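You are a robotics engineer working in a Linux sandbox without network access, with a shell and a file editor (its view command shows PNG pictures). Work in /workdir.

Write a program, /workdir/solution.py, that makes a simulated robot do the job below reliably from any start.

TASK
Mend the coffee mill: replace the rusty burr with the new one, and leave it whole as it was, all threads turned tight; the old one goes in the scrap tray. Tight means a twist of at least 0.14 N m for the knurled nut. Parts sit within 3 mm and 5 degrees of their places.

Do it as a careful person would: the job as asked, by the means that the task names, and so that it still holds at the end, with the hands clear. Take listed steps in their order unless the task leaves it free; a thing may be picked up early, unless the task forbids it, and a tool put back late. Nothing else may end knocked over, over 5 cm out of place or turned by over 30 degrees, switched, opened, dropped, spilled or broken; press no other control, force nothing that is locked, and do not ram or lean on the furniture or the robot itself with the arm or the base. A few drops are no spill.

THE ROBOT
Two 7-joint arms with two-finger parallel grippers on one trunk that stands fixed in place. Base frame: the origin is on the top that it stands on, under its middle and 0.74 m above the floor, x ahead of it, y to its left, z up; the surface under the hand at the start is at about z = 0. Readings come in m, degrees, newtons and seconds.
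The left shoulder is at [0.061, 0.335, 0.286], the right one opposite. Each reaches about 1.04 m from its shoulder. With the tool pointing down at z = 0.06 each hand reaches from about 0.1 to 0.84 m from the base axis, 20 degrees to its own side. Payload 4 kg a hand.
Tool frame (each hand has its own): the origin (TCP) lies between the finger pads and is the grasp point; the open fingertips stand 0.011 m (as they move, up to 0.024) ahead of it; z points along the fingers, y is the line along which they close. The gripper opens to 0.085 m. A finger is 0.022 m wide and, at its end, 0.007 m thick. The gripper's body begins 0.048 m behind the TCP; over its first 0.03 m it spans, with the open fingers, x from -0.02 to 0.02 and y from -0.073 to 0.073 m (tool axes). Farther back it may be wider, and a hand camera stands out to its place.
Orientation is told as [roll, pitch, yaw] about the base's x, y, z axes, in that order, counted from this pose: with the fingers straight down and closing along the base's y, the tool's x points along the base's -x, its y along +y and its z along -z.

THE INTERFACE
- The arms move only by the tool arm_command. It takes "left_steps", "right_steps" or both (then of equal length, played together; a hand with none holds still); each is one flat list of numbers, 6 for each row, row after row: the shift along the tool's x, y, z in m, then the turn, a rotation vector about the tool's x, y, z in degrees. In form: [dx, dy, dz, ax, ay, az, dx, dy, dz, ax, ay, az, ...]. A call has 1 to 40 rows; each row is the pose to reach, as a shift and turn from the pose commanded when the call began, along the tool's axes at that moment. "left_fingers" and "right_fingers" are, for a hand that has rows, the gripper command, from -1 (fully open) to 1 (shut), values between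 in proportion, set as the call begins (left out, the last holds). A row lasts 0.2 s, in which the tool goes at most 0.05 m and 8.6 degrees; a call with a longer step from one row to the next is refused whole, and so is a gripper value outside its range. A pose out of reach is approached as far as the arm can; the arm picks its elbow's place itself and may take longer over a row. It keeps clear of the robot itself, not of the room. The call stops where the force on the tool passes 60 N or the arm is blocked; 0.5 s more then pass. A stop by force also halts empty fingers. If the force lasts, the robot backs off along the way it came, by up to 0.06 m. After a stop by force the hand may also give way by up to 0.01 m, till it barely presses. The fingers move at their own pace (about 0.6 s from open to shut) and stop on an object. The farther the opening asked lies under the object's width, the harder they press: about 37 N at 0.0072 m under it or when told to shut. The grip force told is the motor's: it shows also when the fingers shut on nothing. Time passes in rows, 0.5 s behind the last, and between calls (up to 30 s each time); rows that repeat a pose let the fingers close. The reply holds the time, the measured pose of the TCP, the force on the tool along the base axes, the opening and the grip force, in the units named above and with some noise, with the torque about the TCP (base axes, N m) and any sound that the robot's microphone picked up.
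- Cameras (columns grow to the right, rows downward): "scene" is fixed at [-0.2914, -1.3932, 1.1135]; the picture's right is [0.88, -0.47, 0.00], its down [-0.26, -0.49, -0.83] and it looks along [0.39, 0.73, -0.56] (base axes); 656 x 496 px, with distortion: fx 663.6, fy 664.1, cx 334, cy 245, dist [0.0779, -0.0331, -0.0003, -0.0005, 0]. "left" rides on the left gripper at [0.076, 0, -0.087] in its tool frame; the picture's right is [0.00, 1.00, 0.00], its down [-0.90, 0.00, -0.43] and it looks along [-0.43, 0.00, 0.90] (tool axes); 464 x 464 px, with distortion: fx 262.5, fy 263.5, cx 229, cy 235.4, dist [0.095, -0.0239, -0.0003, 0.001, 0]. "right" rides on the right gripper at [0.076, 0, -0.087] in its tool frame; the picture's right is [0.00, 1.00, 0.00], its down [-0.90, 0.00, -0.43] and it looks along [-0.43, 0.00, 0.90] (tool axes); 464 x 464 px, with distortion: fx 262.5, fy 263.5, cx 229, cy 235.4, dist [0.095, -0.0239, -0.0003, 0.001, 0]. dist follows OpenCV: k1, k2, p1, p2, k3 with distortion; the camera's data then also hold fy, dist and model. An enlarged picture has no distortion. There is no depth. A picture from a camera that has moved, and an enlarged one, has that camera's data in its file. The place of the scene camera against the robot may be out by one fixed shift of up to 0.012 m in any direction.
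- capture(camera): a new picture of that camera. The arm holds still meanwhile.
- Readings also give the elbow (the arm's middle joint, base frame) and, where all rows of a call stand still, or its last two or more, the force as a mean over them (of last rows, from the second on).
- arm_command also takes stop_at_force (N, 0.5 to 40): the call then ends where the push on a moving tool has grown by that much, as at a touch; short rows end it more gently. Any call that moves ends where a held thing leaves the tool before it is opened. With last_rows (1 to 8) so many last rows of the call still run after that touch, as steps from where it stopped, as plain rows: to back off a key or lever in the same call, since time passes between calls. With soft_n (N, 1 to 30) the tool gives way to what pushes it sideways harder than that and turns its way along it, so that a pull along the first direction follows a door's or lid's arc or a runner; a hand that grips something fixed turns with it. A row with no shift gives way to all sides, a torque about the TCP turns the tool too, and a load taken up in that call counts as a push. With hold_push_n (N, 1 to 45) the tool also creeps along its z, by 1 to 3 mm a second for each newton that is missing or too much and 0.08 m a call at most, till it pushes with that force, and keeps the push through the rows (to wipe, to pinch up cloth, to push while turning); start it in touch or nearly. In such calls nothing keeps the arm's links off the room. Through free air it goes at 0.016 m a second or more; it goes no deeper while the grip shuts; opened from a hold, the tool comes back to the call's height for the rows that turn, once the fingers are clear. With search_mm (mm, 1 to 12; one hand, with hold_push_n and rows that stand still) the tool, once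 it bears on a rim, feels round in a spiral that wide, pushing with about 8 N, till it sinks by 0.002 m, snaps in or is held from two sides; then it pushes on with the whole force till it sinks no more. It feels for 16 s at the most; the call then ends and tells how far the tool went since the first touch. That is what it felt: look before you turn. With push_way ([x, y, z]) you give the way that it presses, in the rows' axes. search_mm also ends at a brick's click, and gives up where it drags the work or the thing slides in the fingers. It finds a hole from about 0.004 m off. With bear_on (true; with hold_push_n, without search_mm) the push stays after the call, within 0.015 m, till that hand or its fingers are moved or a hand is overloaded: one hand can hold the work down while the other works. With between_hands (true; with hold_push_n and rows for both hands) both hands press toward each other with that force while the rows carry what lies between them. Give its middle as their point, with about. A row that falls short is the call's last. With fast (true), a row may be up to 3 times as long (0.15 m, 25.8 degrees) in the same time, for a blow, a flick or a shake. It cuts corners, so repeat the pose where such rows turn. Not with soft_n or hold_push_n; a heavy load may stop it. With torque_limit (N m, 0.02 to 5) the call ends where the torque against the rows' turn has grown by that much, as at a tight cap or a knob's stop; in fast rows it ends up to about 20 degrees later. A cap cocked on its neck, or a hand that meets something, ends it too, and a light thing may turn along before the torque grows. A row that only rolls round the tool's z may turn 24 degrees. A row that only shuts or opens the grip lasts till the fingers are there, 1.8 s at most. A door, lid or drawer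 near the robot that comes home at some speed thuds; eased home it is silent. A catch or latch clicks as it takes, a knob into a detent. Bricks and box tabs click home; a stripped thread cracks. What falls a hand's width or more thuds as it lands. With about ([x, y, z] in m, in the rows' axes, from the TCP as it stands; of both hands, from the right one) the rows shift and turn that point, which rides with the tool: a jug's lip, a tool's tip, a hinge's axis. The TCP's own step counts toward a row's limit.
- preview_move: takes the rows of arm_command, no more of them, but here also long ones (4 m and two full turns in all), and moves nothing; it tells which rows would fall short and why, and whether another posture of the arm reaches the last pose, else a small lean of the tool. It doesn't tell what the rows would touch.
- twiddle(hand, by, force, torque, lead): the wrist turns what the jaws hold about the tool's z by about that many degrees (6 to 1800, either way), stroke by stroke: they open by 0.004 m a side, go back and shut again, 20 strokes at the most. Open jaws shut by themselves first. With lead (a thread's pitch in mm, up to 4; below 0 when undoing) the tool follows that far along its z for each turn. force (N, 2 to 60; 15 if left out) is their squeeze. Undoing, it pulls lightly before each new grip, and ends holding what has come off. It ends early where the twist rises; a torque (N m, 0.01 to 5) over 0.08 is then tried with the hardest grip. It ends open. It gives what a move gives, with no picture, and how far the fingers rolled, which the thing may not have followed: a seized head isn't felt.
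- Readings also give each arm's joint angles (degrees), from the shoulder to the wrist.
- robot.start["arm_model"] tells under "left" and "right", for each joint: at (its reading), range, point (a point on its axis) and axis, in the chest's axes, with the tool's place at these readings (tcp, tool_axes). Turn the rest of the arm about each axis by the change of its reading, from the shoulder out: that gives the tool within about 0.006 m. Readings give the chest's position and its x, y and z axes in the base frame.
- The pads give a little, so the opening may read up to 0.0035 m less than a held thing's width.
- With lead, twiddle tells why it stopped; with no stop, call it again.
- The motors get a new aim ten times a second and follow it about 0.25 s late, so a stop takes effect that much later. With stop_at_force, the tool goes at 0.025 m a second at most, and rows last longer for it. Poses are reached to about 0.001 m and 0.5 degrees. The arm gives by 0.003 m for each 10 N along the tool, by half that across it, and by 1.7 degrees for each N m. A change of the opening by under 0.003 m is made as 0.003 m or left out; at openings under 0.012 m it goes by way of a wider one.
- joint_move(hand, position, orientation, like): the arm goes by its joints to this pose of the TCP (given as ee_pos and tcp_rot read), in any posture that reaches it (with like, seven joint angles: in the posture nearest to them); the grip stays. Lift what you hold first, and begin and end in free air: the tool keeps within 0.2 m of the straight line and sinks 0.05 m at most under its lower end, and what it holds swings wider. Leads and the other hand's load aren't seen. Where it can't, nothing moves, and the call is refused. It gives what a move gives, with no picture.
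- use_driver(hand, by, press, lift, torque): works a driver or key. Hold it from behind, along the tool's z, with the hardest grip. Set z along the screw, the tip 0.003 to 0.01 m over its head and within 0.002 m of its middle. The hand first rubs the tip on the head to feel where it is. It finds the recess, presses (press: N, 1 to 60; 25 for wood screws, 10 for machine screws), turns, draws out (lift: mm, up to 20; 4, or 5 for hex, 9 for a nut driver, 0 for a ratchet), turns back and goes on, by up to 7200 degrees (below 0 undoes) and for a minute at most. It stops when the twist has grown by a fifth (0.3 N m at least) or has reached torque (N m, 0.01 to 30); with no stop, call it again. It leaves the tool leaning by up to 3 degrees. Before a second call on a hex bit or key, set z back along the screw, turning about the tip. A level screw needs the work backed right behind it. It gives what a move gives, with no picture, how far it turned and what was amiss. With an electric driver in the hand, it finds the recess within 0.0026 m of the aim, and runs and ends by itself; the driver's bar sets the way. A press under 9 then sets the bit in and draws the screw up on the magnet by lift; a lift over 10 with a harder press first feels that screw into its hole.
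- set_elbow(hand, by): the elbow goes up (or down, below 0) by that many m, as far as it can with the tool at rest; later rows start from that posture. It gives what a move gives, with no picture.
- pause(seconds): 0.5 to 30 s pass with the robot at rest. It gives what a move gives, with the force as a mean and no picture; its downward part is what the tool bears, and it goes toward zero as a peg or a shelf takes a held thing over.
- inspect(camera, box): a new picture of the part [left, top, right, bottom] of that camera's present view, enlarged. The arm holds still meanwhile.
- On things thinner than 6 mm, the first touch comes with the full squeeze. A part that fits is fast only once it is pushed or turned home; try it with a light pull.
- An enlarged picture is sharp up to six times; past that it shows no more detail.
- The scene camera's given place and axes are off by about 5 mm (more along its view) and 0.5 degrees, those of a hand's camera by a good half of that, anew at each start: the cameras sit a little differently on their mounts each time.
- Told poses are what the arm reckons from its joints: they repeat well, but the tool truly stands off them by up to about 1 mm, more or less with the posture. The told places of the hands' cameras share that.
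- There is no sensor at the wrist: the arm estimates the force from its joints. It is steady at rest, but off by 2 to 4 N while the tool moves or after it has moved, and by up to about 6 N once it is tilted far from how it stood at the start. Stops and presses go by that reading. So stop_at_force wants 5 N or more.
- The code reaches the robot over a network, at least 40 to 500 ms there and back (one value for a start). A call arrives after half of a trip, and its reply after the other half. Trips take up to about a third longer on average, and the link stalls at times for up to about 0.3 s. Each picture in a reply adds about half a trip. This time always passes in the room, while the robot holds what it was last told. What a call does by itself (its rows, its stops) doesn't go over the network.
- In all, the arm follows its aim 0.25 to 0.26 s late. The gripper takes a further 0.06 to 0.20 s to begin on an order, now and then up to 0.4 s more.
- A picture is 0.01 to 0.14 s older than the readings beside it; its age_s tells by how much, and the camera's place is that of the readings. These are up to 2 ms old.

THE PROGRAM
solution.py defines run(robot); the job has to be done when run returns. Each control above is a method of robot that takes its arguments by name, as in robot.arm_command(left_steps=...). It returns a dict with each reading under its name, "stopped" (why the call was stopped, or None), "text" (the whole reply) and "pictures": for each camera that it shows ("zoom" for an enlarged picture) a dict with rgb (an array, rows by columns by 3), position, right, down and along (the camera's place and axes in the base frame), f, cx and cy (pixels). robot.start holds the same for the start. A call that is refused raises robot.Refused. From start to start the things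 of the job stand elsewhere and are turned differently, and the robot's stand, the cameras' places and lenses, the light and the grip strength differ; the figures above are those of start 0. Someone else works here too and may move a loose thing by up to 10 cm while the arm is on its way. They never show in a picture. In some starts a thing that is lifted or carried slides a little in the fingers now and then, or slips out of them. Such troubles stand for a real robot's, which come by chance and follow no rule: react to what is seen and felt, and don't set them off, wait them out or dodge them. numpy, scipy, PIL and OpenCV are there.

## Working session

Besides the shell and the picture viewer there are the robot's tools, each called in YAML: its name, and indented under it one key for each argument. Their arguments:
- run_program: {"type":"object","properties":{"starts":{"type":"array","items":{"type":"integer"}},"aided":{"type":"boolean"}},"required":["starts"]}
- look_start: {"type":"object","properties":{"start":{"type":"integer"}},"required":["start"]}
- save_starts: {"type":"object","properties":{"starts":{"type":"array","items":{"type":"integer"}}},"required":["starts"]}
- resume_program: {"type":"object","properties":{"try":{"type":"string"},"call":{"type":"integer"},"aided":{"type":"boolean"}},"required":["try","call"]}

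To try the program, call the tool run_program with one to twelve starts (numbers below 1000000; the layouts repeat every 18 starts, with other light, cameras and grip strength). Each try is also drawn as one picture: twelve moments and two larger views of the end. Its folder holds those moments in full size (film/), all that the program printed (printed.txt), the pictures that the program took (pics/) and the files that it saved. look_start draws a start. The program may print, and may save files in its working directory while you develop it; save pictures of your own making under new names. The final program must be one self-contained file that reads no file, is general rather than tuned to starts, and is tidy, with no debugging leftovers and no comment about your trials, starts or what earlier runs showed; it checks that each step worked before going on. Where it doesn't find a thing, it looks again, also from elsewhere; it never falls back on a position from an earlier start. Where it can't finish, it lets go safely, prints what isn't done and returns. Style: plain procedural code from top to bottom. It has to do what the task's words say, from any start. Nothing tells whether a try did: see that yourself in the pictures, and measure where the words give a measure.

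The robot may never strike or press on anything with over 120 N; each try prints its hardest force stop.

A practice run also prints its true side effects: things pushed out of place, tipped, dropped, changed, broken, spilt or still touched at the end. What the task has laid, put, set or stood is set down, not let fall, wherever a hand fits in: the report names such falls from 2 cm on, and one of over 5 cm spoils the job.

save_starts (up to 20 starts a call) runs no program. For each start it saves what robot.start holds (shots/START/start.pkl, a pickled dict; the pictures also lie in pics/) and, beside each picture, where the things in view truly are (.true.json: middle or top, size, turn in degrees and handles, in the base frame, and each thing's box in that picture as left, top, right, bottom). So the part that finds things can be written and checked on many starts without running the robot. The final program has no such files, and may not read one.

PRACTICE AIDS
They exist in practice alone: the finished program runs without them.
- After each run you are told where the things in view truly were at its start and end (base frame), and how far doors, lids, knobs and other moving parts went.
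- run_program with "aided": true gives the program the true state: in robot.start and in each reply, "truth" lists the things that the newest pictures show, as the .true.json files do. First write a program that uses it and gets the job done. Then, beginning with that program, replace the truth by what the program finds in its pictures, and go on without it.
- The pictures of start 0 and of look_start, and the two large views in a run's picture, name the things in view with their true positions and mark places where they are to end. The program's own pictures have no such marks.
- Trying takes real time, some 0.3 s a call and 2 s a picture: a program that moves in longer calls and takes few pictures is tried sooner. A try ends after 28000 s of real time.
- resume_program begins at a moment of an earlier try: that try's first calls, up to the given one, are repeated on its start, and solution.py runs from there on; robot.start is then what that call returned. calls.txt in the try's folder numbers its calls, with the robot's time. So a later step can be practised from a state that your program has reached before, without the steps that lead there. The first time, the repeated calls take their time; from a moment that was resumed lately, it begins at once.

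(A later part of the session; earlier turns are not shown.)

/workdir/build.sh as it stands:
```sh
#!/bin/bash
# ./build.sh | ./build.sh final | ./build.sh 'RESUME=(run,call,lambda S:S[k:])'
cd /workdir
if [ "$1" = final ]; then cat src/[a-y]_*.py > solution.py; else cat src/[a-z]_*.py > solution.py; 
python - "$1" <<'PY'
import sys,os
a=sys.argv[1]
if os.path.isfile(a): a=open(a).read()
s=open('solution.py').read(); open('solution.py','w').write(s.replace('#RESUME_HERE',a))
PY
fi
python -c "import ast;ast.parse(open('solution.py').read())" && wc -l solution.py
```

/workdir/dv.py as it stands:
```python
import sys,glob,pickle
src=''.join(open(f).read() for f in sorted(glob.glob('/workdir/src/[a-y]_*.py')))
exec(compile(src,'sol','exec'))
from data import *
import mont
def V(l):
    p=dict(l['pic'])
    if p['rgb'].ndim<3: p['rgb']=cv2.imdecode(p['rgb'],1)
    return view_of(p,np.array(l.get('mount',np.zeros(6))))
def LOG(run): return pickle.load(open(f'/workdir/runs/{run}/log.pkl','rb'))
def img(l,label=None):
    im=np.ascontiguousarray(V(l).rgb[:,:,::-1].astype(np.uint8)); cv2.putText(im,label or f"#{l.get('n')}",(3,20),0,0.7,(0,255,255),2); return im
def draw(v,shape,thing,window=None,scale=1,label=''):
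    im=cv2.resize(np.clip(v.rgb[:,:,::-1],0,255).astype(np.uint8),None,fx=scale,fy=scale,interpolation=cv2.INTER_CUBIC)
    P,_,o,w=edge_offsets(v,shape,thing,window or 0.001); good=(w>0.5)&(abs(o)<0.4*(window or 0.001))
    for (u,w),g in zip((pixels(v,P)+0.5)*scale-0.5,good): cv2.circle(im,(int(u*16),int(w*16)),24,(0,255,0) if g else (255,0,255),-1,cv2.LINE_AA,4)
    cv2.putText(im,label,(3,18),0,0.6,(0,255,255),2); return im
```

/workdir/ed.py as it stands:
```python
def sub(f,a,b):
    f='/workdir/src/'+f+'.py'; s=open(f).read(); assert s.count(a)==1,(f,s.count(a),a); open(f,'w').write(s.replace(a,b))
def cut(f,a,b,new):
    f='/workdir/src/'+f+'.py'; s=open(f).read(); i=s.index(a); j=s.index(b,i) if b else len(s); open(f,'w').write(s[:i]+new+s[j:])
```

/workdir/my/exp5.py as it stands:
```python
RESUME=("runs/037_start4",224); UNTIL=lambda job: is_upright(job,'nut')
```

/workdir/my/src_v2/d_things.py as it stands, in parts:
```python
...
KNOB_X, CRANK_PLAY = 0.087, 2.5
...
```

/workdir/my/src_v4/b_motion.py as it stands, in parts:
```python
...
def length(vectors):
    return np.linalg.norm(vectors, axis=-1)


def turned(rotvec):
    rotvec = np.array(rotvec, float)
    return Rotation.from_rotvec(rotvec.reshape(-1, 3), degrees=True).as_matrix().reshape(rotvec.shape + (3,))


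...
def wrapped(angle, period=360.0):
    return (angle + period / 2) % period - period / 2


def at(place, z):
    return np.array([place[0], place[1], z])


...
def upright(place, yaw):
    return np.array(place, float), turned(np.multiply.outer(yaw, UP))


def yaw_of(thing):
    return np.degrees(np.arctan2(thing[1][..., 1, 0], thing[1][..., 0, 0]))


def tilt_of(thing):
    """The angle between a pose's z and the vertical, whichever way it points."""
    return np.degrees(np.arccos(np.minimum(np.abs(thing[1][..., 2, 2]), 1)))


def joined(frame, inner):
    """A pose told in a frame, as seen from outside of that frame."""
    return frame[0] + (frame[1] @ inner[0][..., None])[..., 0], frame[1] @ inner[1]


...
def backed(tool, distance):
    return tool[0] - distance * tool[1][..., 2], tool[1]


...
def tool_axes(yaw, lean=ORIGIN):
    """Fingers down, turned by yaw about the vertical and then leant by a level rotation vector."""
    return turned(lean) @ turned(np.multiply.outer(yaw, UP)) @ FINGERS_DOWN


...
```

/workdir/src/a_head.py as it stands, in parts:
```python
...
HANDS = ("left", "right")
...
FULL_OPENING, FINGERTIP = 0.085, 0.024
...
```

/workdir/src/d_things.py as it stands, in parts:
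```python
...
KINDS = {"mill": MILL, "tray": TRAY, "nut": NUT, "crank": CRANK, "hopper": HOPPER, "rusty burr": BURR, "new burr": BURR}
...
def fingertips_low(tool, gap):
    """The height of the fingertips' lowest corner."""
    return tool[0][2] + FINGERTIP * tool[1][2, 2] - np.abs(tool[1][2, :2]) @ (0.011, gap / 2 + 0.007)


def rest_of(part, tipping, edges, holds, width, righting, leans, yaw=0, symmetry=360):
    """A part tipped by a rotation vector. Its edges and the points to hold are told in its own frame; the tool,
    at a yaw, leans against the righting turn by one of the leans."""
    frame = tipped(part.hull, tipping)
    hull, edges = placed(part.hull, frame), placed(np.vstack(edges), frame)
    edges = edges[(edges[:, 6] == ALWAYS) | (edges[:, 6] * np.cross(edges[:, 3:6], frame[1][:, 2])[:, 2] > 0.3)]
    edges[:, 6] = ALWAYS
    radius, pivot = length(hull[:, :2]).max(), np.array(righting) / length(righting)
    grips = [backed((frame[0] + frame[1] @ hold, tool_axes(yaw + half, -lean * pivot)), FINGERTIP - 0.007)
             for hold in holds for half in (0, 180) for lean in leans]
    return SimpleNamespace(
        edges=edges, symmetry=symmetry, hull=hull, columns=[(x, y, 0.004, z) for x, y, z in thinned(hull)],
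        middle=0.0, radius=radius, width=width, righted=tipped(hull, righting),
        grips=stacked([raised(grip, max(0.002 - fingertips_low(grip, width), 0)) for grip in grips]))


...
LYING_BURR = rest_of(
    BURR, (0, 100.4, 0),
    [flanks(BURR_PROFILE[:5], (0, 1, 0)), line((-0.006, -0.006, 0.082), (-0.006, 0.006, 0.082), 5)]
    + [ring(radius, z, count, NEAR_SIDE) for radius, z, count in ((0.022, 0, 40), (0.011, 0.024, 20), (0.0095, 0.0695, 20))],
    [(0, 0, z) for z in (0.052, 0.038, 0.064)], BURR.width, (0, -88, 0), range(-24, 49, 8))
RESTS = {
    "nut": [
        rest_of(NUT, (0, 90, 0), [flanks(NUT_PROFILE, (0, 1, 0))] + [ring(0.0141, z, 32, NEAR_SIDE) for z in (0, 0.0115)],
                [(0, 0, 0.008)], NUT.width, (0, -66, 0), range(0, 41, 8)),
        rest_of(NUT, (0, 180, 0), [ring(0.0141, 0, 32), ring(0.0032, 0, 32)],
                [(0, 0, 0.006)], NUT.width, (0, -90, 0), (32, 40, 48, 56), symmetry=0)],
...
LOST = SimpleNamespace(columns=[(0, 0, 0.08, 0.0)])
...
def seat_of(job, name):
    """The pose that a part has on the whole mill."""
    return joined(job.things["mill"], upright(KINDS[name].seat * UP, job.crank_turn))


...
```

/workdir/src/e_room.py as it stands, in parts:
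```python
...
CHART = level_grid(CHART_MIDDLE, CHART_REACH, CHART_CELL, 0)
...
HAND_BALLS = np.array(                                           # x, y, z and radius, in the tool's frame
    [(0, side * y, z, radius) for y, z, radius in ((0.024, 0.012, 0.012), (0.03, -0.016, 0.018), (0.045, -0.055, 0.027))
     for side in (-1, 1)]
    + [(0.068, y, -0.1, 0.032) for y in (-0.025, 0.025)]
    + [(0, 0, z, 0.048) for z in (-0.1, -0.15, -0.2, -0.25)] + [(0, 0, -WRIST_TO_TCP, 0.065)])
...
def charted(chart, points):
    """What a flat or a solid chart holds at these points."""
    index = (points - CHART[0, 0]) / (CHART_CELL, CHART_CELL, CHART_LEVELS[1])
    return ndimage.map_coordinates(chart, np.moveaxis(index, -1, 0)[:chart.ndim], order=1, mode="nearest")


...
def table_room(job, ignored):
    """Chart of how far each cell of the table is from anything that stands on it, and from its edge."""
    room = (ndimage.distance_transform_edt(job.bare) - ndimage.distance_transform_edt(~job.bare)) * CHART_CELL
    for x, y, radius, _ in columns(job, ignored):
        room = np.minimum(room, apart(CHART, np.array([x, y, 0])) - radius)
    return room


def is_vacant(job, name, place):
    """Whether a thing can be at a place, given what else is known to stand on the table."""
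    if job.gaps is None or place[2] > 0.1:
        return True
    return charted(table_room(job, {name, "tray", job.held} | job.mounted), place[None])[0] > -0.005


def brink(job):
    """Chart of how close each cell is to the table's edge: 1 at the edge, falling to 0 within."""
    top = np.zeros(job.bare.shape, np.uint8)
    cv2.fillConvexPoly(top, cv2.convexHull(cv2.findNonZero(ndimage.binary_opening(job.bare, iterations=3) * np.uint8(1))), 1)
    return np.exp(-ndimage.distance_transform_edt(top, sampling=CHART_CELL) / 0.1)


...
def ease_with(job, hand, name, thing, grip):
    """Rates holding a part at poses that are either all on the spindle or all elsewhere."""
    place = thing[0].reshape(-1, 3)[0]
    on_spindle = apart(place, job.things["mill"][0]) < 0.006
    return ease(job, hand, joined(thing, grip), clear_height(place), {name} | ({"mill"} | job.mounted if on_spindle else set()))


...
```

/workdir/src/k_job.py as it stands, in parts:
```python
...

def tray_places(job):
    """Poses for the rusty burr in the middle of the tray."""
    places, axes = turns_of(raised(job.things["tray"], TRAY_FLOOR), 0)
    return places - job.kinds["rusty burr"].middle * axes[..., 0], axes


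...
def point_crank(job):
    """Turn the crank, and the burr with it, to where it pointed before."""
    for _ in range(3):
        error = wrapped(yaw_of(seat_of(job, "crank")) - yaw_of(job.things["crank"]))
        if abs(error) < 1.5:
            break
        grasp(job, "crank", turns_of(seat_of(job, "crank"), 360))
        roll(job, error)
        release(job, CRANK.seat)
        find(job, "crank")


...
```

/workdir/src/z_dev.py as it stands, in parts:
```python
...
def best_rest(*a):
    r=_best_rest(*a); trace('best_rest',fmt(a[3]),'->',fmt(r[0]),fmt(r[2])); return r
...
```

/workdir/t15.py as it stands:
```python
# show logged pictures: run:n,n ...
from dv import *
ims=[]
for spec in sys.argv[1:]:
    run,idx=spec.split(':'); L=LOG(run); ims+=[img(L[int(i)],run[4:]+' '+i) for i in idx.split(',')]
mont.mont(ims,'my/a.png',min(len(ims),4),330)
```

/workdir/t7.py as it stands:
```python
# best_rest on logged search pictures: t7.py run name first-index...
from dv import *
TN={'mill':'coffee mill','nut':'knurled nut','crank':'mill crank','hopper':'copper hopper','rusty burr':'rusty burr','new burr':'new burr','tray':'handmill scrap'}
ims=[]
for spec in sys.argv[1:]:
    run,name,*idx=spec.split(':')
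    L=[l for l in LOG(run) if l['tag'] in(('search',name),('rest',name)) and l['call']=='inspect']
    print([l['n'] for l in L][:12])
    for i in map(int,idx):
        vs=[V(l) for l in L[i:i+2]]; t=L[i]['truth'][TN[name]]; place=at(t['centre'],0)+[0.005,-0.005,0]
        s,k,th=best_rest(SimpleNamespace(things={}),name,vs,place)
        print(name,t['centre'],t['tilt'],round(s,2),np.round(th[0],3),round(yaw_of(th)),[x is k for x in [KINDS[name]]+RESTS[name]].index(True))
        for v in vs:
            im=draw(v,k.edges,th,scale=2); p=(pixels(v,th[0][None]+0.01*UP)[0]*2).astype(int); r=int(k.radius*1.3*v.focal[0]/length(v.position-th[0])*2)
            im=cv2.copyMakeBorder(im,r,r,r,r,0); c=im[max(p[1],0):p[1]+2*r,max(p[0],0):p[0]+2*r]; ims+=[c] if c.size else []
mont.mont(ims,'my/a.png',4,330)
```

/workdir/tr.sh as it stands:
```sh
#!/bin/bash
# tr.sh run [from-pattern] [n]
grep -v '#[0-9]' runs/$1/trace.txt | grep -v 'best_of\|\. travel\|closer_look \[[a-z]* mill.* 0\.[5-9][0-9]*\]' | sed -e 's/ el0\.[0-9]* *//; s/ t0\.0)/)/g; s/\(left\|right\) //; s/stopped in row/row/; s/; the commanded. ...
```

```bash
cd /workdir && ./tr.sh 038_start4 . 30 | cut -c1-175
```

```text
STATE 225 ('turn_over', ('nut',))
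> turn_over [nut]
  > grasp [nut [arr arr]]
    . closer_look [nut P(429.3,171.3,0.0 y-0.7)] -> [P(429.6,171.5,0.0 y-0.4) 0.9098]   | true 430,171 z[-0.004, 0.031] y-90.0 t90
    . lower [T(428.8,171.5,31.1 y180 l0.0)] -> -0.0004  t=440.6 r T(428.4,171.7,30.7 y180 l0.2) F[0.3, -2.3, 0.3] o0.0459 g0.0
      squeeze failed 0.0
    Traceback (most recent call last):
  File "solution.py", line 1652, in g
    try: r=f(*a,**k)
           ~^^^^^^^^
  File "solution.py", line 1112, in grasp
    raise Lost(name)
<run_path>.Lost: nut

    ! grasp Lost('nut')
  ! turn_over Lost('nut')
SLIP nut P(429.6,171.5,0.0 y-0.4)  t=444.8 r T(428.6,171.5,106.4 y180 l0.1) F[0.0, 0.0, -0.4] o0.0455 g0.0None
STATE 238 ('find_again', ('nut',))
best_rest [0.43, 0.172, 0.0] -> 0.0000 None
. strange_places [nut [ ]] -> [[-0.07, 0.52, 0.0] [-0.04, -0.3, 0.0] [-0.04, 0.63, 0.0] [0.09, -0.28, 0.0] [0.1, 0.29, 0.0] [0.11, 0.34, 0.0] [0.12, -0.41, 0.0] [0.29, 0.
best_rest [0.37, 0.19, 0.0] -> 0.6166 P(374.6,190.7,0.0 y-0.0)
STATE 253 ('scrap_rusty_burr', ())
cpu 5.8325263199999995
```

```bash
cd /workdir && sed -i 's/FINGERTIP - 0.007)/FINGERTIP - 0.012)/' src/d_things.py && sed -i 's/SimpleNamespace(things={})/SimpleNamespace(things={},gaps=None)/' t7.py && ./build.sh my/exp5.py
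```

```text
1752 solution.py
```

resume_program:
  try: "runs/037_start4"
  call: 224
  aided: true

```text
start 4: the program ran to its end; ended at 474 s after 29 calls; force stops 0; side effects: none; picture: runs/039_start4/film.png
truly, at the start (base frame, m): coffee mill middle [0.161, 0.084, 0.103], turned -123.0 degrees; grounds drawer middle [0.146, 0.094, 0.044], turned -123.0 degrees; new burr middle [0.299, -0.022, 0.041], turned -102.0 degrees; copper hopper middle [0.161, 0.084, 0.144], turned -123.0 degrees; mill crank middle [0.138, 0.047, 0.201], turned -123.0 degrees; knurled nut middle [0.161, 0.084, 0.205], turned -123.0 degrees; rusty burr middle [0.161, 0.084, 0.154], turned -123.0 degrees; handmill scrap top [0.79, -0.03, 0.004], turned -10.0 degrees; leaflet middle [0.471, -0.127, 0.133], turned -90.0 degrees; stoneware weight middle [0.345, 0.353, 0.013], turned -90.0 degrees; screw lid middle [0.255, 0.425, 0.022], turned -90.0 degrees
truly, at the end (base frame, m): coffee mill middle [0.161, 0.084, 0.103], turned -123.0 degrees; grounds drawer middle [0.146, 0.094, 0.044], turned -123.0 degrees; new burr middle [0.299, -0.022, 0.041], turned -102.0 degrees; copper hopper middle [0.231, 0.28, 0.031], turned 60.0 degrees; mill crank middle [0.291, -0.161, 0.019], turned -60.0 degrees; knurled nut middle [0.376, 0.19, 0.009], turned -35.0 degrees; rusty burr middle [0.161, 0.084, 0.154], turned -122.0 degrees; stoneware weight middle [0.345, 0.353, 0.013], turned -90.0 degrees; screw lid middle [0.255, 0.425, 0.022], turned -90.0 degrees; press grid middle [0.36, 0.44, 0.016], turned -90.0 degrees
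The nut has slipped away; looking for it.
  from [430 171   0] call 236
  search nut up [375 191   0]  | true 376,190 z[0.0, 0.018] y-35.0 t0
```

```bash
cd /workdir && ./tr.sh 039_start4 . 30 | cut -c1-175 | grep -v 'File\|^ *try\|~~\|raise\|^$'
```

```text
STATE 225 ('turn_over', ('nut',))
> turn_over [nut]
  > grasp [nut [arr arr]]
    . closer_look [nut P(429.3,171.3,0.0 y-0.7)] -> [P(429.7,171.4,0.0 y-0.4) 0.9117]   | true 430,171 z[-0.004, 0.031] y-90.0 t90
    . lower [T(428.9,171.4,26.1 y180 l0.0)] -> -0.0002  t=440.1 r T(429.3,171.2,25.9 y179 l0.0) F[-0.1, -1.7, 0.2] o0.0459 g0.0
      squeeze failed 0.0
    Traceback (most recent call last):
<run_path>.Lost: nut
    ! grasp Lost('nut')
  ! turn_over Lost('nut')
SLIP nut P(429.7,171.4,0.0 y-0.4)  t=444.0 r T(428.8,170.5,102.1 y179 l0.1) F[0.2, -2.7, 0.3] o0.0455 g0.1None
STATE 238 ('find_again', ('nut',))
best_rest [0.43, 0.171, 0.0] -> 0.0000 None
. strange_places [nut [ ]] -> [[-0.07, 0.52, 0.0] [-0.04, -0.3, 0.0] [-0.04, 0.63, 0.0] [0.1, -0.29, 0.0] [0.1, 0.29, 0.0] [0.12, -0.41, 0.0] [0.29, 0.49, 0.0] [0.35, 0.5
best_rest [0.37, 0.19, 0.0] -> 0.6557 P(374.9,190.5,0.0 y0.0)
STATE 253 ('scrap_rusty_burr', ())
cpu 4.735134597
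```

```bash
cd /workdir && ./build.sh 'INJECT=0.014'
```

```text
1751 solution.py
```

run_program:
  starts: [18,19,20,21,24,25,26,30]
  aided: true

```text
start 18: the program ran to its end; ended at 856 s after 513 calls; force stops 0; side effects: none; picture: runs/040_start18/film.png
truly, at the start (base frame, m): coffee mill middle [0.306, -0.003, 0.103], turned -112.0 degrees; grounds drawer middle [0.289, 0.004, 0.044], turned -112.0 degrees; new burr middle [0.2, 0.155, 0.041], turned -74.0 degrees; copper hopper middle [0.306, -0.003, 0.144], turned -112.0 degrees; mill crank middle [0.29, -0.043, 0.201], turned -112.0 degrees; knurled nut middle [0.306, -0.003, 0.205], turned -112.0 degrees; rusty burr middle [0.306, -0.003, 0.154], turned -112.0 degrees; handmill scrap top [0.79, -0.13, 0.004], turned -10.0 degrees; leaflet middle [0.537, -0.244, 0.133], turned -85.0 degrees; stoneware weight middle [0.345, 0.253, 0.013], turned -90.0 degrees; press grid middle [0.36, 0.34, 0.016], turned -90.0 degrees; screw lid middle [0.255, 0.325, 0.022], turned -90.0 degrees; jar of red cabbage middle [0.295, 0.46, 0.07], turned -90.0 degrees; orange t-shirt middle [0.757, 0.231, 0.036], its own corners (two of the hem, then the upper outer ends) [[0.836, 0.235, 0.005], [0.764, 0.227, 0.005], [0.708, 0.329, 0.005], [0.812, 0.154, 0.005]], the middle of its top edge [0.673, 0.254, 0.009], 20% lying open
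truly, at the end (base frame, m): coffee mill middle [0.306, -0.002, 0.103], turned -112.0 degrees; grounds drawer middle [0.289, 0.004, 0.044], turned -112.0 degrees; new burr middle [0.306, -0.002, 0.154], turned -112.0 degrees; copper hopper middle [0.305, -0.002, 0.144], turned -110.0 degrees; mill crank middle [0.289, -0.042, 0.201], turned -113.0 degrees; knurled nut middle [0.306, -0.002, 0.205], turned -32.0 degrees; rusty burr middle [0.789, -0.13, 0.045], turned -106.0 degrees; handmill scrap top [0.79, -0.13, 0.004], turned -10.0 degrees
INJECTEDThe nut has slipped away; looking for it.
  from [ 332 -180  107] call 103
  search nut up [ 257 -228    0]  | true 258,-228 z[0.0, 0.018] y-32.0 t0
INJECTEDThe crank has slipped away; looking for it.
  from [306  -2 222] call 143
  search crank up [305  -4 186]  | true 290,-45 z[0.167, 0.229] y-112.0 t13
The mill is mended; its nut took a twist of 0.33 N m.

start 19: the program ran to its end; ended at 659 s after 390 calls; force stops 0; side effects: none; picture: runs/040_start19/film.png
truly, at the start (base frame, m): coffee mill middle [0.311, 0.001, 0.103], turned -82.0 degrees; grounds drawer middle [0.293, -0.001, 0.044], turned -82.0 degrees; new burr middle [0.24, 0.166, 0.041], turned 53.0 degrees; copper hopper middle [0.311, 0.001, 0.144], turned -82.0 degrees; mill crank middle [0.317, -0.042, 0.201], turned -82.0 degrees; knurled nut middle [0.311, 0.001, 0.205], turned -82.0 degrees; rusty burr middle [0.311, 0.001, 0.154], turned -82.0 degrees; handmill scrap top [0.79, -0.13, 0.004], turned -10.0 degrees; stoneware weight middle [0.345, 0.253, 0.013], turned -90.0 degrees; leaflet middle [0.564, -0.208, 0.133], turned -100.0 degrees; screw lid middle [0.255, 0.325, 0.022], turned -90.0 degrees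; press grid middle [0.36, 0.34, 0.016], turned -90.0 degrees
truly, at the end (base frame, m): coffee mill middle [0.311, 0.001, 0.103], turned -82.0 degrees; new burr middle [0.311, 0.002, 0.154], turned 8.0 degrees; copper hopper middle [0.31, 0.001, 0.144], turned -82.0 degrees; mill crank middle [0.316, -0.042, 0.201], turned -83.0 degrees; knurled nut middle [0.311, 0.001, 0.205], turned 172.0 degrees; rusty burr middle [0.791, -0.129, 0.045], turned -82.0 degrees; handmill scrap top [0.79, -0.13, 0.004], turned -10.0 degrees
The mill is mended; its nut took a twist of 0.27 N m.

start 20: the program ran to its end; ended at 776 s after 373 calls; force stops 0; side effects: none; picture: runs/040_start20/film.png
truly, at the start (base frame, m): coffee mill middle [0.145, 0.098, 0.103], turned -79.0 degrees; grounds drawer middle [0.127, 0.095, 0.044], turned -79.0 degrees; new burr middle [0.312, 0.032, 0.041], turned 2.0 degrees; copper hopper middle [0.145, 0.098, 0.144], turned -79.0 degrees; mill crank middle [0.154, 0.055, 0.201], turned -79.0 degrees; knurled nut middle [0.145, 0.098, 0.205], turned -79.0 degrees; rusty burr middle [0.145, 0.098, 0.154], turned -79.0 degrees; handmill scrap top [0.79, -0.03, 0.004], turned -10.0 degrees; leaflet middle [0.491, -0.152, 0.133], turned -96.0 degrees
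truly, at the end (base frame, m): coffee mill middle [0.145, 0.098, 0.103], turned -79.0 degrees; grounds drawer middle [0.127, 0.095, 0.044], turned -79.0 degrees; new burr middle [0.145, 0.099, 0.154], turned 11.0 degrees; copper hopper middle [0.145, 0.099, 0.144], turned -77.0 degrees; mill crank middle [0.152, 0.056, 0.201], turned -81.0 degrees; knurled nut middle [0.145, 0.098, 0.205], turned 157.0 degrees
The mill is mended; its nut took a twist of 0.23 N m.

start 21: the program ran to its end; ended at 778 s after 479 calls; force stops 0; side effects: none; picture: runs/040_start21/film.png
truly, at the start (base frame, m): coffee mill middle [0.272, -0.058, 0.103], turned -58.0 degrees; grounds drawer middle [0.257, -0.068, 0.044], turned -58.0 degrees; new burr middle [0.18, 0.166, 0.041], turned 15.0 degrees; copper hopper middle [0.272, -0.058, 0.144], turned -58.0 degrees; mill crank middle [0.296, -0.095, 0.201], turned -58.0 degrees; knurled nut middle [0.272, -0.058, 0.205], turned -58.0 degrees; rusty burr middle [0.272, -0.058, 0.154], turned -58.0 degrees; leaflet middle [0.529, -0.084, 0.133], turned -94.0 degrees
truly, at the end (base frame, m): coffee mill middle [0.272, -0.058, 0.103], turned -58.0 degrees; grounds drawer middle [0.257, -0.068, 0.044], turned -58.0 degrees; new burr middle [0.272, -0.058, 0.154], turned 32.0 degrees; copper hopper middle [0.272, -0.057, 0.144], turned 58.0 degrees; mill crank middle [0.294, -0.095, 0.201], turned -60.0 degrees; knurled nut middle [0.272, -0.058, 0.205], turned 136.0 degrees
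INJECTEDThe hopper has slipped away; looking for it.
  from [224  62 124] call 149
  search hopper up [288 162   0]  | true 289,162 z[0.0, 0.063] y-11.0 t0
The mill is mended; its nut took a twist of 0.30 N m.

start 24: the program ran to its end; ended at 680 s after 379 calls; force stops 0; side effects: none; picture: runs/040_start24/film.png
truly, at the start (base frame, m): coffee mill middle [0.202, -0.056, 0.103], turned -93.0 degrees; grounds drawer middle [0.184, -0.055, 0.044], turned -93.0 degrees; new burr middle [0.196, 0.176, 0.041], turned 7.0 degrees; copper hopper middle [0.202, -0.056, 0.144], turned -93.0 degrees; mill crank middle [0.199, -0.1, 0.201], turned -93.0 degrees; knurled nut middle [0.202, -0.056, 0.205], turned -93.0 degrees; rusty burr middle [0.202, -0.056, 0.154], turned -93.0 degrees; leaflet middle [0.566, -0.067, 0.133], turned -97.0 degrees; stoneware weight middle [0.345, 0.353, 0.013], turned -90.0 degrees
truly, at the end (base frame, m): coffee mill middle [0.201, -0.056, 0.103], turned -93.0 degrees; grounds drawer middle [0.184, -0.055, 0.044], turned -93.0 degrees; new burr middle [0.202, -0.056, 0.154], turned -1.0 degrees; copper hopper middle [0.201, -0.057, 0.144], turned -92.0 degrees; mill crank middle [0.2, -0.099, 0.201], turned -93.0 degrees; knurled nut middle [0.201, -0.056, 0.205], turned 94.0 degrees; rusty burr middle [0.79, -0.029, 0.045], turned -72.0 degrees
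The mill is mended; its nut took a twist of 0.34 N m.

start 25: the program ran to its end; ended at 699 s after 390 calls; force stops 0; side effects: none; picture: runs/040_start25/film.png
truly, at the start (base frame, m): coffee mill middle [0.631, 0.506, 0.103], turned 107.0 degrees; grounds drawer middle [0.648, 0.512, 0.044], turned 107.0 degrees; new burr middle [0.843, 0.411, 0.041], turned 134.0 degrees; copper hopper middle [0.631, 0.506, 0.144], turned 107.0 degrees; mill crank middle [0.618, 0.548, 0.201], turned 107.0 degrees; knurled nut middle [0.631, 0.506, 0.205], turned 107.0 degrees; rusty burr middle [0.631, 0.506, 0.154], turned 107.0 degrees; handmill scrap top [0.269, 0.099, 0.004], turned -145.0 degrees; scrap tray middle [0.269, 0.099, 0.014], turned -145.0 degrees; orange t-shirt middle [0.547, -0.133, 0.036], its own corners (two of the hem, then the upper outer ends) [[0.494, -0.192, 0.005], [0.54, -0.135, 0.005], [0.651, -0.167, 0.005], [0.454, -0.117, 0.005]], the middle of its top edge [0.623, -0.09, 0.009], 20% lying open; leaflet middle [0.349, 0.402, 0.133], turned 134.0 degrees; enamel basin middle [0.552, -0.141, 0.04], turned -45.0 degrees
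truly, at the end (base frame, m): coffee mill middle [0.631, 0.506, 0.103], turned 107.0 degrees; grounds drawer middle [0.648, 0.512, 0.044], turned 107.0 degrees; new burr middle [0.631, 0.506, 0.154], turned 106.0 degrees; copper hopper middle [0.631, 0.507, 0.144], turned 106.0 degrees; mill crank middle [0.619, 0.548, 0.201], turned 105.0 degrees; knurled nut middle [0.631, 0.506, 0.205], turned -13.0 degrees; rusty burr middle [0.268, 0.099, 0.045], turned 98.0 degrees; handmill scrap top [0.269, 0.099, 0.004], turned -145.0 degrees
The mill is mended; its nut took a twist of 0.25 N m.

start 26: the program ran to its end; ended at 715 s after 363 calls; force stops 0; side effects: handmill worn was dropped, not set down; picture: runs/040_start26/film.png
truly, at the start (base frame, m): coffee mill middle [0.183, -0.076, 0.103], turned -143.0 degrees; grounds drawer middle [0.172, -0.062, 0.044], turned -143.0 degrees; new burr middle [0.067, 0.101, 0.041], turned 81.0 degrees; copper hopper middle [0.183, -0.076, 0.144], turned -143.0 degrees; mill crank middle [0.148, -0.102, 0.201], turned -143.0 degrees; knurled nut middle [0.183, -0.076, 0.205], turned -143.0 degrees; rusty burr middle [0.183, -0.076, 0.154], turned -143.0 degrees; handmill scrap top [0.74, -0.08, 0.004], turned -10.0 degrees; leaflet middle [0.42, -0.152, 0.133], turned -82.0 degrees; stoneware weight middle [0.295, 0.303, 0.013], turned -90.0 degrees
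truly, at the end (base frame, m): coffee mill middle [0.183, -0.076, 0.103], turned -143.0 degrees; grounds drawer middle [0.172, -0.062, 0.044], turned -143.0 degrees; new burr middle [0.067, 0.101, 0.041], turned 81.0 degrees; copper hopper middle [0.309, 0.179, 0.031], turned -139.0 degrees; mill crank middle [0.209, -0.281, 0.019], turned -160.0 degrees; knurled nut middle [0.229, 0.099, 0.009], turned 126.0 degrees; rusty burr middle [0.3, 0.016, 0.014], turned -1.0 degrees
INJECTEDThe rusty burr has slipped away; looking for it.
  from [255  -4 191] call 245
  search rusty burr lost [255  -4   0]  | true 300,16 z[-0.02, 0.048] y-1.0 t100
Stopped: the rusty burr is nowhere to be seen. Not done: find the rusty burr again; put the rusty burr in the scrap tray; put on the new burr; put on the hopper; put on the crank; put on the nut and turn it tight; check the mill.

start 30: the program ran to its end; ended at 941 s after 512 calls; force stops 0; side effects: none; picture: runs/040_start30/film.png
truly, at the start (base frame, m): coffee mill middle [0.503, -0.3, 0.103], turned 94.0 degrees; grounds drawer middle [0.521, -0.299, 0.044], turned 94.0 degrees; new burr middle [0.173, -0.227, 0.041], turned 99.0 degrees; copper hopper middle [0.503, -0.3, 0.144], turned 94.0 degrees; mill crank middle [0.501, -0.257, 0.201], turned 94.0 degrees; knurled nut middle [0.503, -0.3, 0.205], turned 94.0 degrees; rusty burr middle [0.503, -0.3, 0.154], turned 94.0 degrees; leaflet middle [0.361, 0.021, 0.133], turned 42.0 degrees
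truly, at the end (base frame, m): coffee mill middle [0.504, -0.3, 0.103], turned 94.0 degrees; grounds drawer middle [0.522, -0.299, 0.044], turned 94.0 degrees; new burr middle [0.504, -0.301, 0.154], turned -178.0 degrees; copper hopper middle [0.504, -0.301, 0.144], turned 99.0 degrees; mill crank middle [0.504, -0.257, 0.201], turned 91.0 degrees; knurled nut middle [0.504, -0.3, 0.205], turned 16.0 degrees; rusty burr middle [0.029, 0.155, 0.045], turned 82.0 degrees
The nut has slipped away; looking for it.
  from [ 504 -301  238] call 122
  from [ 339 -230  120] call 195
  search nut lost [ 339 -230    0]  | true 333,-281 z[0.0, 0.028] y-14.0 t90
  search nut 0 [ 332 -282    0]  | true 333,-281 z[0.0, 0.028] y-14.0 t90
The nut has slipped away; looking for it.
  from [ 327 -226   47] call 237
  search nut up [ 336 -254    0]  | true 337,-253 z[0.0, 0.018] y13.0 t0
The mill is mended; its nut took a twist of 0.24 N m.
```

```bash
cd /workdir; grep -A400 'SLIP' runs/040_start26/trace.txt | grep 'best_rest\|inspect' | cut -c1-70 | head -12; python t15.py 040_start26:$(grep -A400 'SLIP' runs/040_start26/trace.txt | grep -o '#[0-9]* inspect' | sed -n '4,7p' | tr -dc '0-9\n' | paste -sd,); grep -A400 'SLIP' runs/040_start26/trace.txt | grep strange | head -2 | cut -c1-700
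```

```text
    #107 inspect
    #109 inspect
    #110 inspect
  #112 inspect
  #114 inspect
best_rest [0.255, -0.004, 0.0] -> 0.0000 None
  #116 inspect
  #118 inspect
best_rest [0.29, -0.01, 0.0] -> 0.0000 None
  #120 inspect
  #122 inspect
best_rest [0.29, 0.05, 0.0] -> 0.0000 None
. strange_places [rusty burr [ ]] -> [[-0.16, 0.37, 0.0] [-0.12, -0.06, 0.0] [0.11, 0.32, 0.0] [0.21, 0.32, 0.0] [0.22, 0.08, 0.0] [0.29, -0.01, 0.0] [0.3, 0.36, 0.0] [0.58, 0.21, 0.0] [0.58, 0.22, 0.0] [0.58, 0.23, 0.0] [0.58, 0.24, 0.0] [0.58, 0.25, 0.0] [0.58, 0.26, 0.0] [0.58, 0.27, 0.0] [0.58, 0.28, 0.0] [0.58, 0.29, 0.0] [0.58, 0.3, 0.0] [0.58, 0.31, 0.0] [0.58, 0.32, 0.0]]  t=416.0 l T(293.4,18.2,340.1 y30 l0.1) F[1.0, 1.9, 1.0] o0.0853 g0.1 el0.70 
. strange_places [rusty burr [   ]] -> [[-0.16, 0.36, 0.0] [-0.12, -0.06, 0.0] [0.11, 0.32, 0.0] [0.22, 0.08, 0.0] [0.22, 0.33, 0.0] [0.29, -0.01, 0.0] [0.29, 0.05, 0.0] [0.3, 0.36, 0.0] [0.58, 0.25, 0.0] [0.58, 0.26, 0.0] [0.58, 0.27, 0.0] [0.58, 0.28, 0.0] [0.58, 0.29, 0.0] [0.58, 0.3, 0.0] [0.58, 0.31, 0.0] [0.58, 0.32, 0.0] [0.58, 0.33, 0.0]]  t=430.3 l T(327.7,15.0,340.1 y34 l0.2) F[-0.1, 0.3, 0.6] o0.0853 g0.2 el0.69 
```

View /workdir/my/a.png

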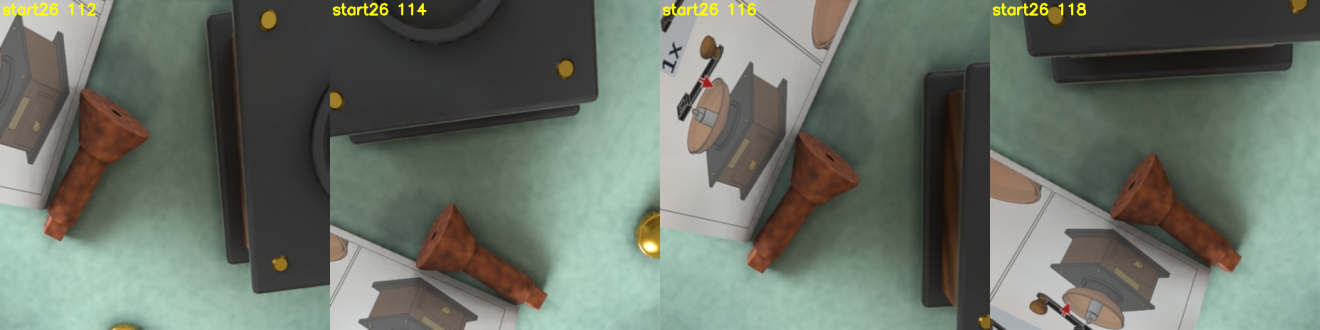

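```bash
cd /workdir && python - <<'E'
from ed import *
cut('e_room','def is_vacant(','def brink(','''def is_vacant(job, name, place):
    """Whether a thing can be at a place: not where another part is known to be, and not amid the clutter."""
    others = [other for other in set(RESTS) & set(job.things) - {name, job.held} if job.kinds[other] is not LOST]
    return (all(length(job.things[other][0] - place) > 0.02 for other in others if name != "tray")
            and (job.gaps is None or charted(table_room(job, job.things), place[None])[0] > -0.02))


''')
sub('k_job','''        error = wrapped(yaw_of(seat_of(job, "crank")) - yaw_of(job.things["crank"]))''','''        error = wrapped(yaw_of(seat_of(job, "crank")) + CRANK_PLAY - yaw_of(job.things["crank"]))''')
sub('k_job','''def tray_places(job):''','''CRANK_PLAY = 1.5        # the nut takes the crank along by about so many degrees as it gets tight


def tray_places(job):''')
E
grep STATE runs/040_start26/trace.txt | tail -1; cat > t16.py <<'E'
# offline: load a state, fit a rest on logged pictures, and rate the grips
from t2 import *
def load(run,call):
    job=SimpleNamespace(**pickle.load(open(f'runs/{run}/state_{call}.pkl','rb'))); job.kinds=dict(KINDS)
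    job.kinds.update({n:LOST if i=='lost' else RESTS[n][i] for n,i in job.rests.items()}); return job
if __name__=='__main__':
    run,call,name,a,b=sys.argv[1:6]; job=load(run,call); L=LOG(run); vs=[V(L[int(a)]),V(L[int(b)])]
    t=[v for k,v in L[int(a)]['truth'].items() if name in k][0]
    s,k,th=best_rest(job,name,vs,at(t['centre'],0)); print(s,th[0],yaw_of(th),charted(table_room(job,job.things),th[0][None]))
    job.kinds[name],job.things[name]=k,th
    for h in HANDS:
        e=ease_with(job,h,name,th,k.grips); i=e.argmax(); print(h,e.max(),i,tilt_of((k.grips[0][i],k.grips[1][i])))
E
python t16.py 040_start26 $(grep STATE runs/040_start26/trace.txt | tail -1 | cut -d' ' -f2) "rusty burr" 116 118
```

```text
STATE 247 ('find_again', ('rusty burr',))
0.8910537 [0.30134941 0.01450381 0.        ] 86.49282122814984 [-0.01091495]
left -0.018955672390634244 49 48.00000000000001
right -0.020554414082132624 49 48.00000000000001
```

```bash
cd /workdir && python - <<'E'
from ed import *
sub('d_things','''    grips = [backed((frame[0] + frame[1] @ hold, tool_axes(yaw + half, -lean * pivot)), FINGERTIP - 0.012)
             for hold in holds for half in (0, 180) for lean in leans]
''','''    axes = [tool_axes(yaw + half, -lean * pivot) @ turned((side, 0, 0))
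            for half in (0, 180) for lean in leans for side in (0, -16, 16)]
    grips = [backed((frame[0] + frame[1] @ hold, tool), FINGERTIP - 0.012) for hold in holds for tool in axes]
''')
sub('d_things','fingertips_low(grip, width), 0)) for grip','fingertips_low(grip, width + 0.012), 0)) for grip')
E
python t16.py 040_start26 247 "rusty burr" 116 118; python - <<'E'
from t16 import *
job=load('040_start26',247); name='rusty burr'; k=LYING_BURR; th=upright((0.3013,0.0145,0),86.5); job.kinds[name]=k; job.things[name]=th
T=joined(th,k.grips); e=ease_with(job,'left',name,th,k.grips)
for i in np.argsort(-e)[:5]:
    t=T[0][i],T[1][i]; m=t[0]+HAND_BALLS[:,:3]@t[1].T; print(round(e[i],4),np.round(t[0],3),np.round(t[1][:,2],2),np.round((charted(job.gaps,m)-HAND_BALLS[:,3])*1e3))
i0=((np.array([0.30,0.0145])-CHART[0,0,:2])/0.01).round().astype(int)
for z in (0,2,4,6): print(z*2,np.round(job.gaps[i0[0]-2:i0[0]+12,i0[1]-1,z]*1e3))
E
```

```text
0.8910537 [0.30134941 0.01450381 0.        ] 86.49282122814984 [-0.01091495]
left -0.017692822358441933 134 17.841679738976342
right -0.016938694522453227 169 28.579252749894902
-0.0177 [0.3   0.041 0.032] [ 0.27 -0.15 -0.95] [-17.   2. -17.  19. -10.  50.  34.  71.  27.  56.  89. 117. 115.]
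-0.0178 [0.298 0.016 0.032] [ 0.27 -0.15 -0.95] [-17.   9. -17.  19. -11.  48.  41.  74.  27.  55.  87. 104. 102.]
-0.0178 [0.3   0.043 0.033] [ 0.26 -0.28 -0.92] [-17.   3. -14.  20.  -5.  51.  35.  73.  30.  60.  95. 130. 116.]
-0.0181 [0.298 0.017 0.033] [ 0.26 -0.28 -0.92] [-17.  10. -17.  18. -12.  48.  38.  75.  26.  54.  88. 120. 125.]
-0.0185 [0.299 0.029 0.032] [ 0.27 -0.15 -0.95] [-17.   3. -18.  17. -11.  48.  36.  72.  26.  55.  88. 111. 109.]
0 [17.  9.  5. -5. -5. -5. -5. -5. -5. -5. -5. -5. -5. -5.]
4 [31. 23. 15.  5. -5. -5. -5. -5. -5. -5. -5. -5. -5. -5.]
8 [49. 40. 31. 23. 15.  5. -5. -5. -5. -5. -5. -5. -5. -5.]
12 [67. 58. 49. 40. 31. 23. 15.  5. -5. -5. -5. -5. -5. -5.]
```

```bash
cd /workdir; ls; ls src; wc -l src/*; cat build.sh; ls runs | tail -20
```

```text
body.py
build.sh
cal.py
data.py
dv.py
ed.py
geo.py
lib_dev.py
mont.py
my
pics
runs
shots
solution.py
src
start0
t1.py
t10.py
t11.py
t12.py
t13.py
t14.py
t15.py
t16.py
t2.py
t3.py
t4.py
t5.py
t6.py
t7.py
t8.py
t9.py
tr.sh
a_head.py
b_motion.py
c_vision.py
d_things.py
e_room.py
f_look.py
g_steps.py
h_fallen.py
k_job.py
z_dev.py
   30 src/a_head.py
  220 src/b_motion.py
  185 src/c_vision.py
  179 src/d_things.py
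  220 src/e_room.py
  215 src/f_look.py
  262 src/g_steps.py
  155 src/h_fallen.py
  156 src/k_job.py
  133 src/z_dev.py
 1755 total
#!/bin/bash
# ./build.sh | ./build.sh final | ./build.sh 'RESUME=(run,call,lambda S:S[k:])'
cd /workdir
if [ "$1" = final ]; then cat src/[a-y]_*.py > solution.py; else cat src/[a-z]_*.py > solution.py; 
python - "$1" <<'PY'
import sys,os
a=sys.argv[1]
if os.path.isfile(a): a=open(a).read()
s=open('solution.py').read(); open('solution.py','w').write(s.replace('#RESUME_HERE',a))
PY
fi
python -c "import ast;ast.parse(open('solution.py').read())" && wc -l solution.py
035_start0
035_start1
035_start11
035_start13
035_start4
035_start5
035_start6
035_start9
036_start4
037_start4
038_start4
039_start4
040_start18
040_start19
040_start20
040_start21
040_start24
040_start25
040_start26
040_start30
```

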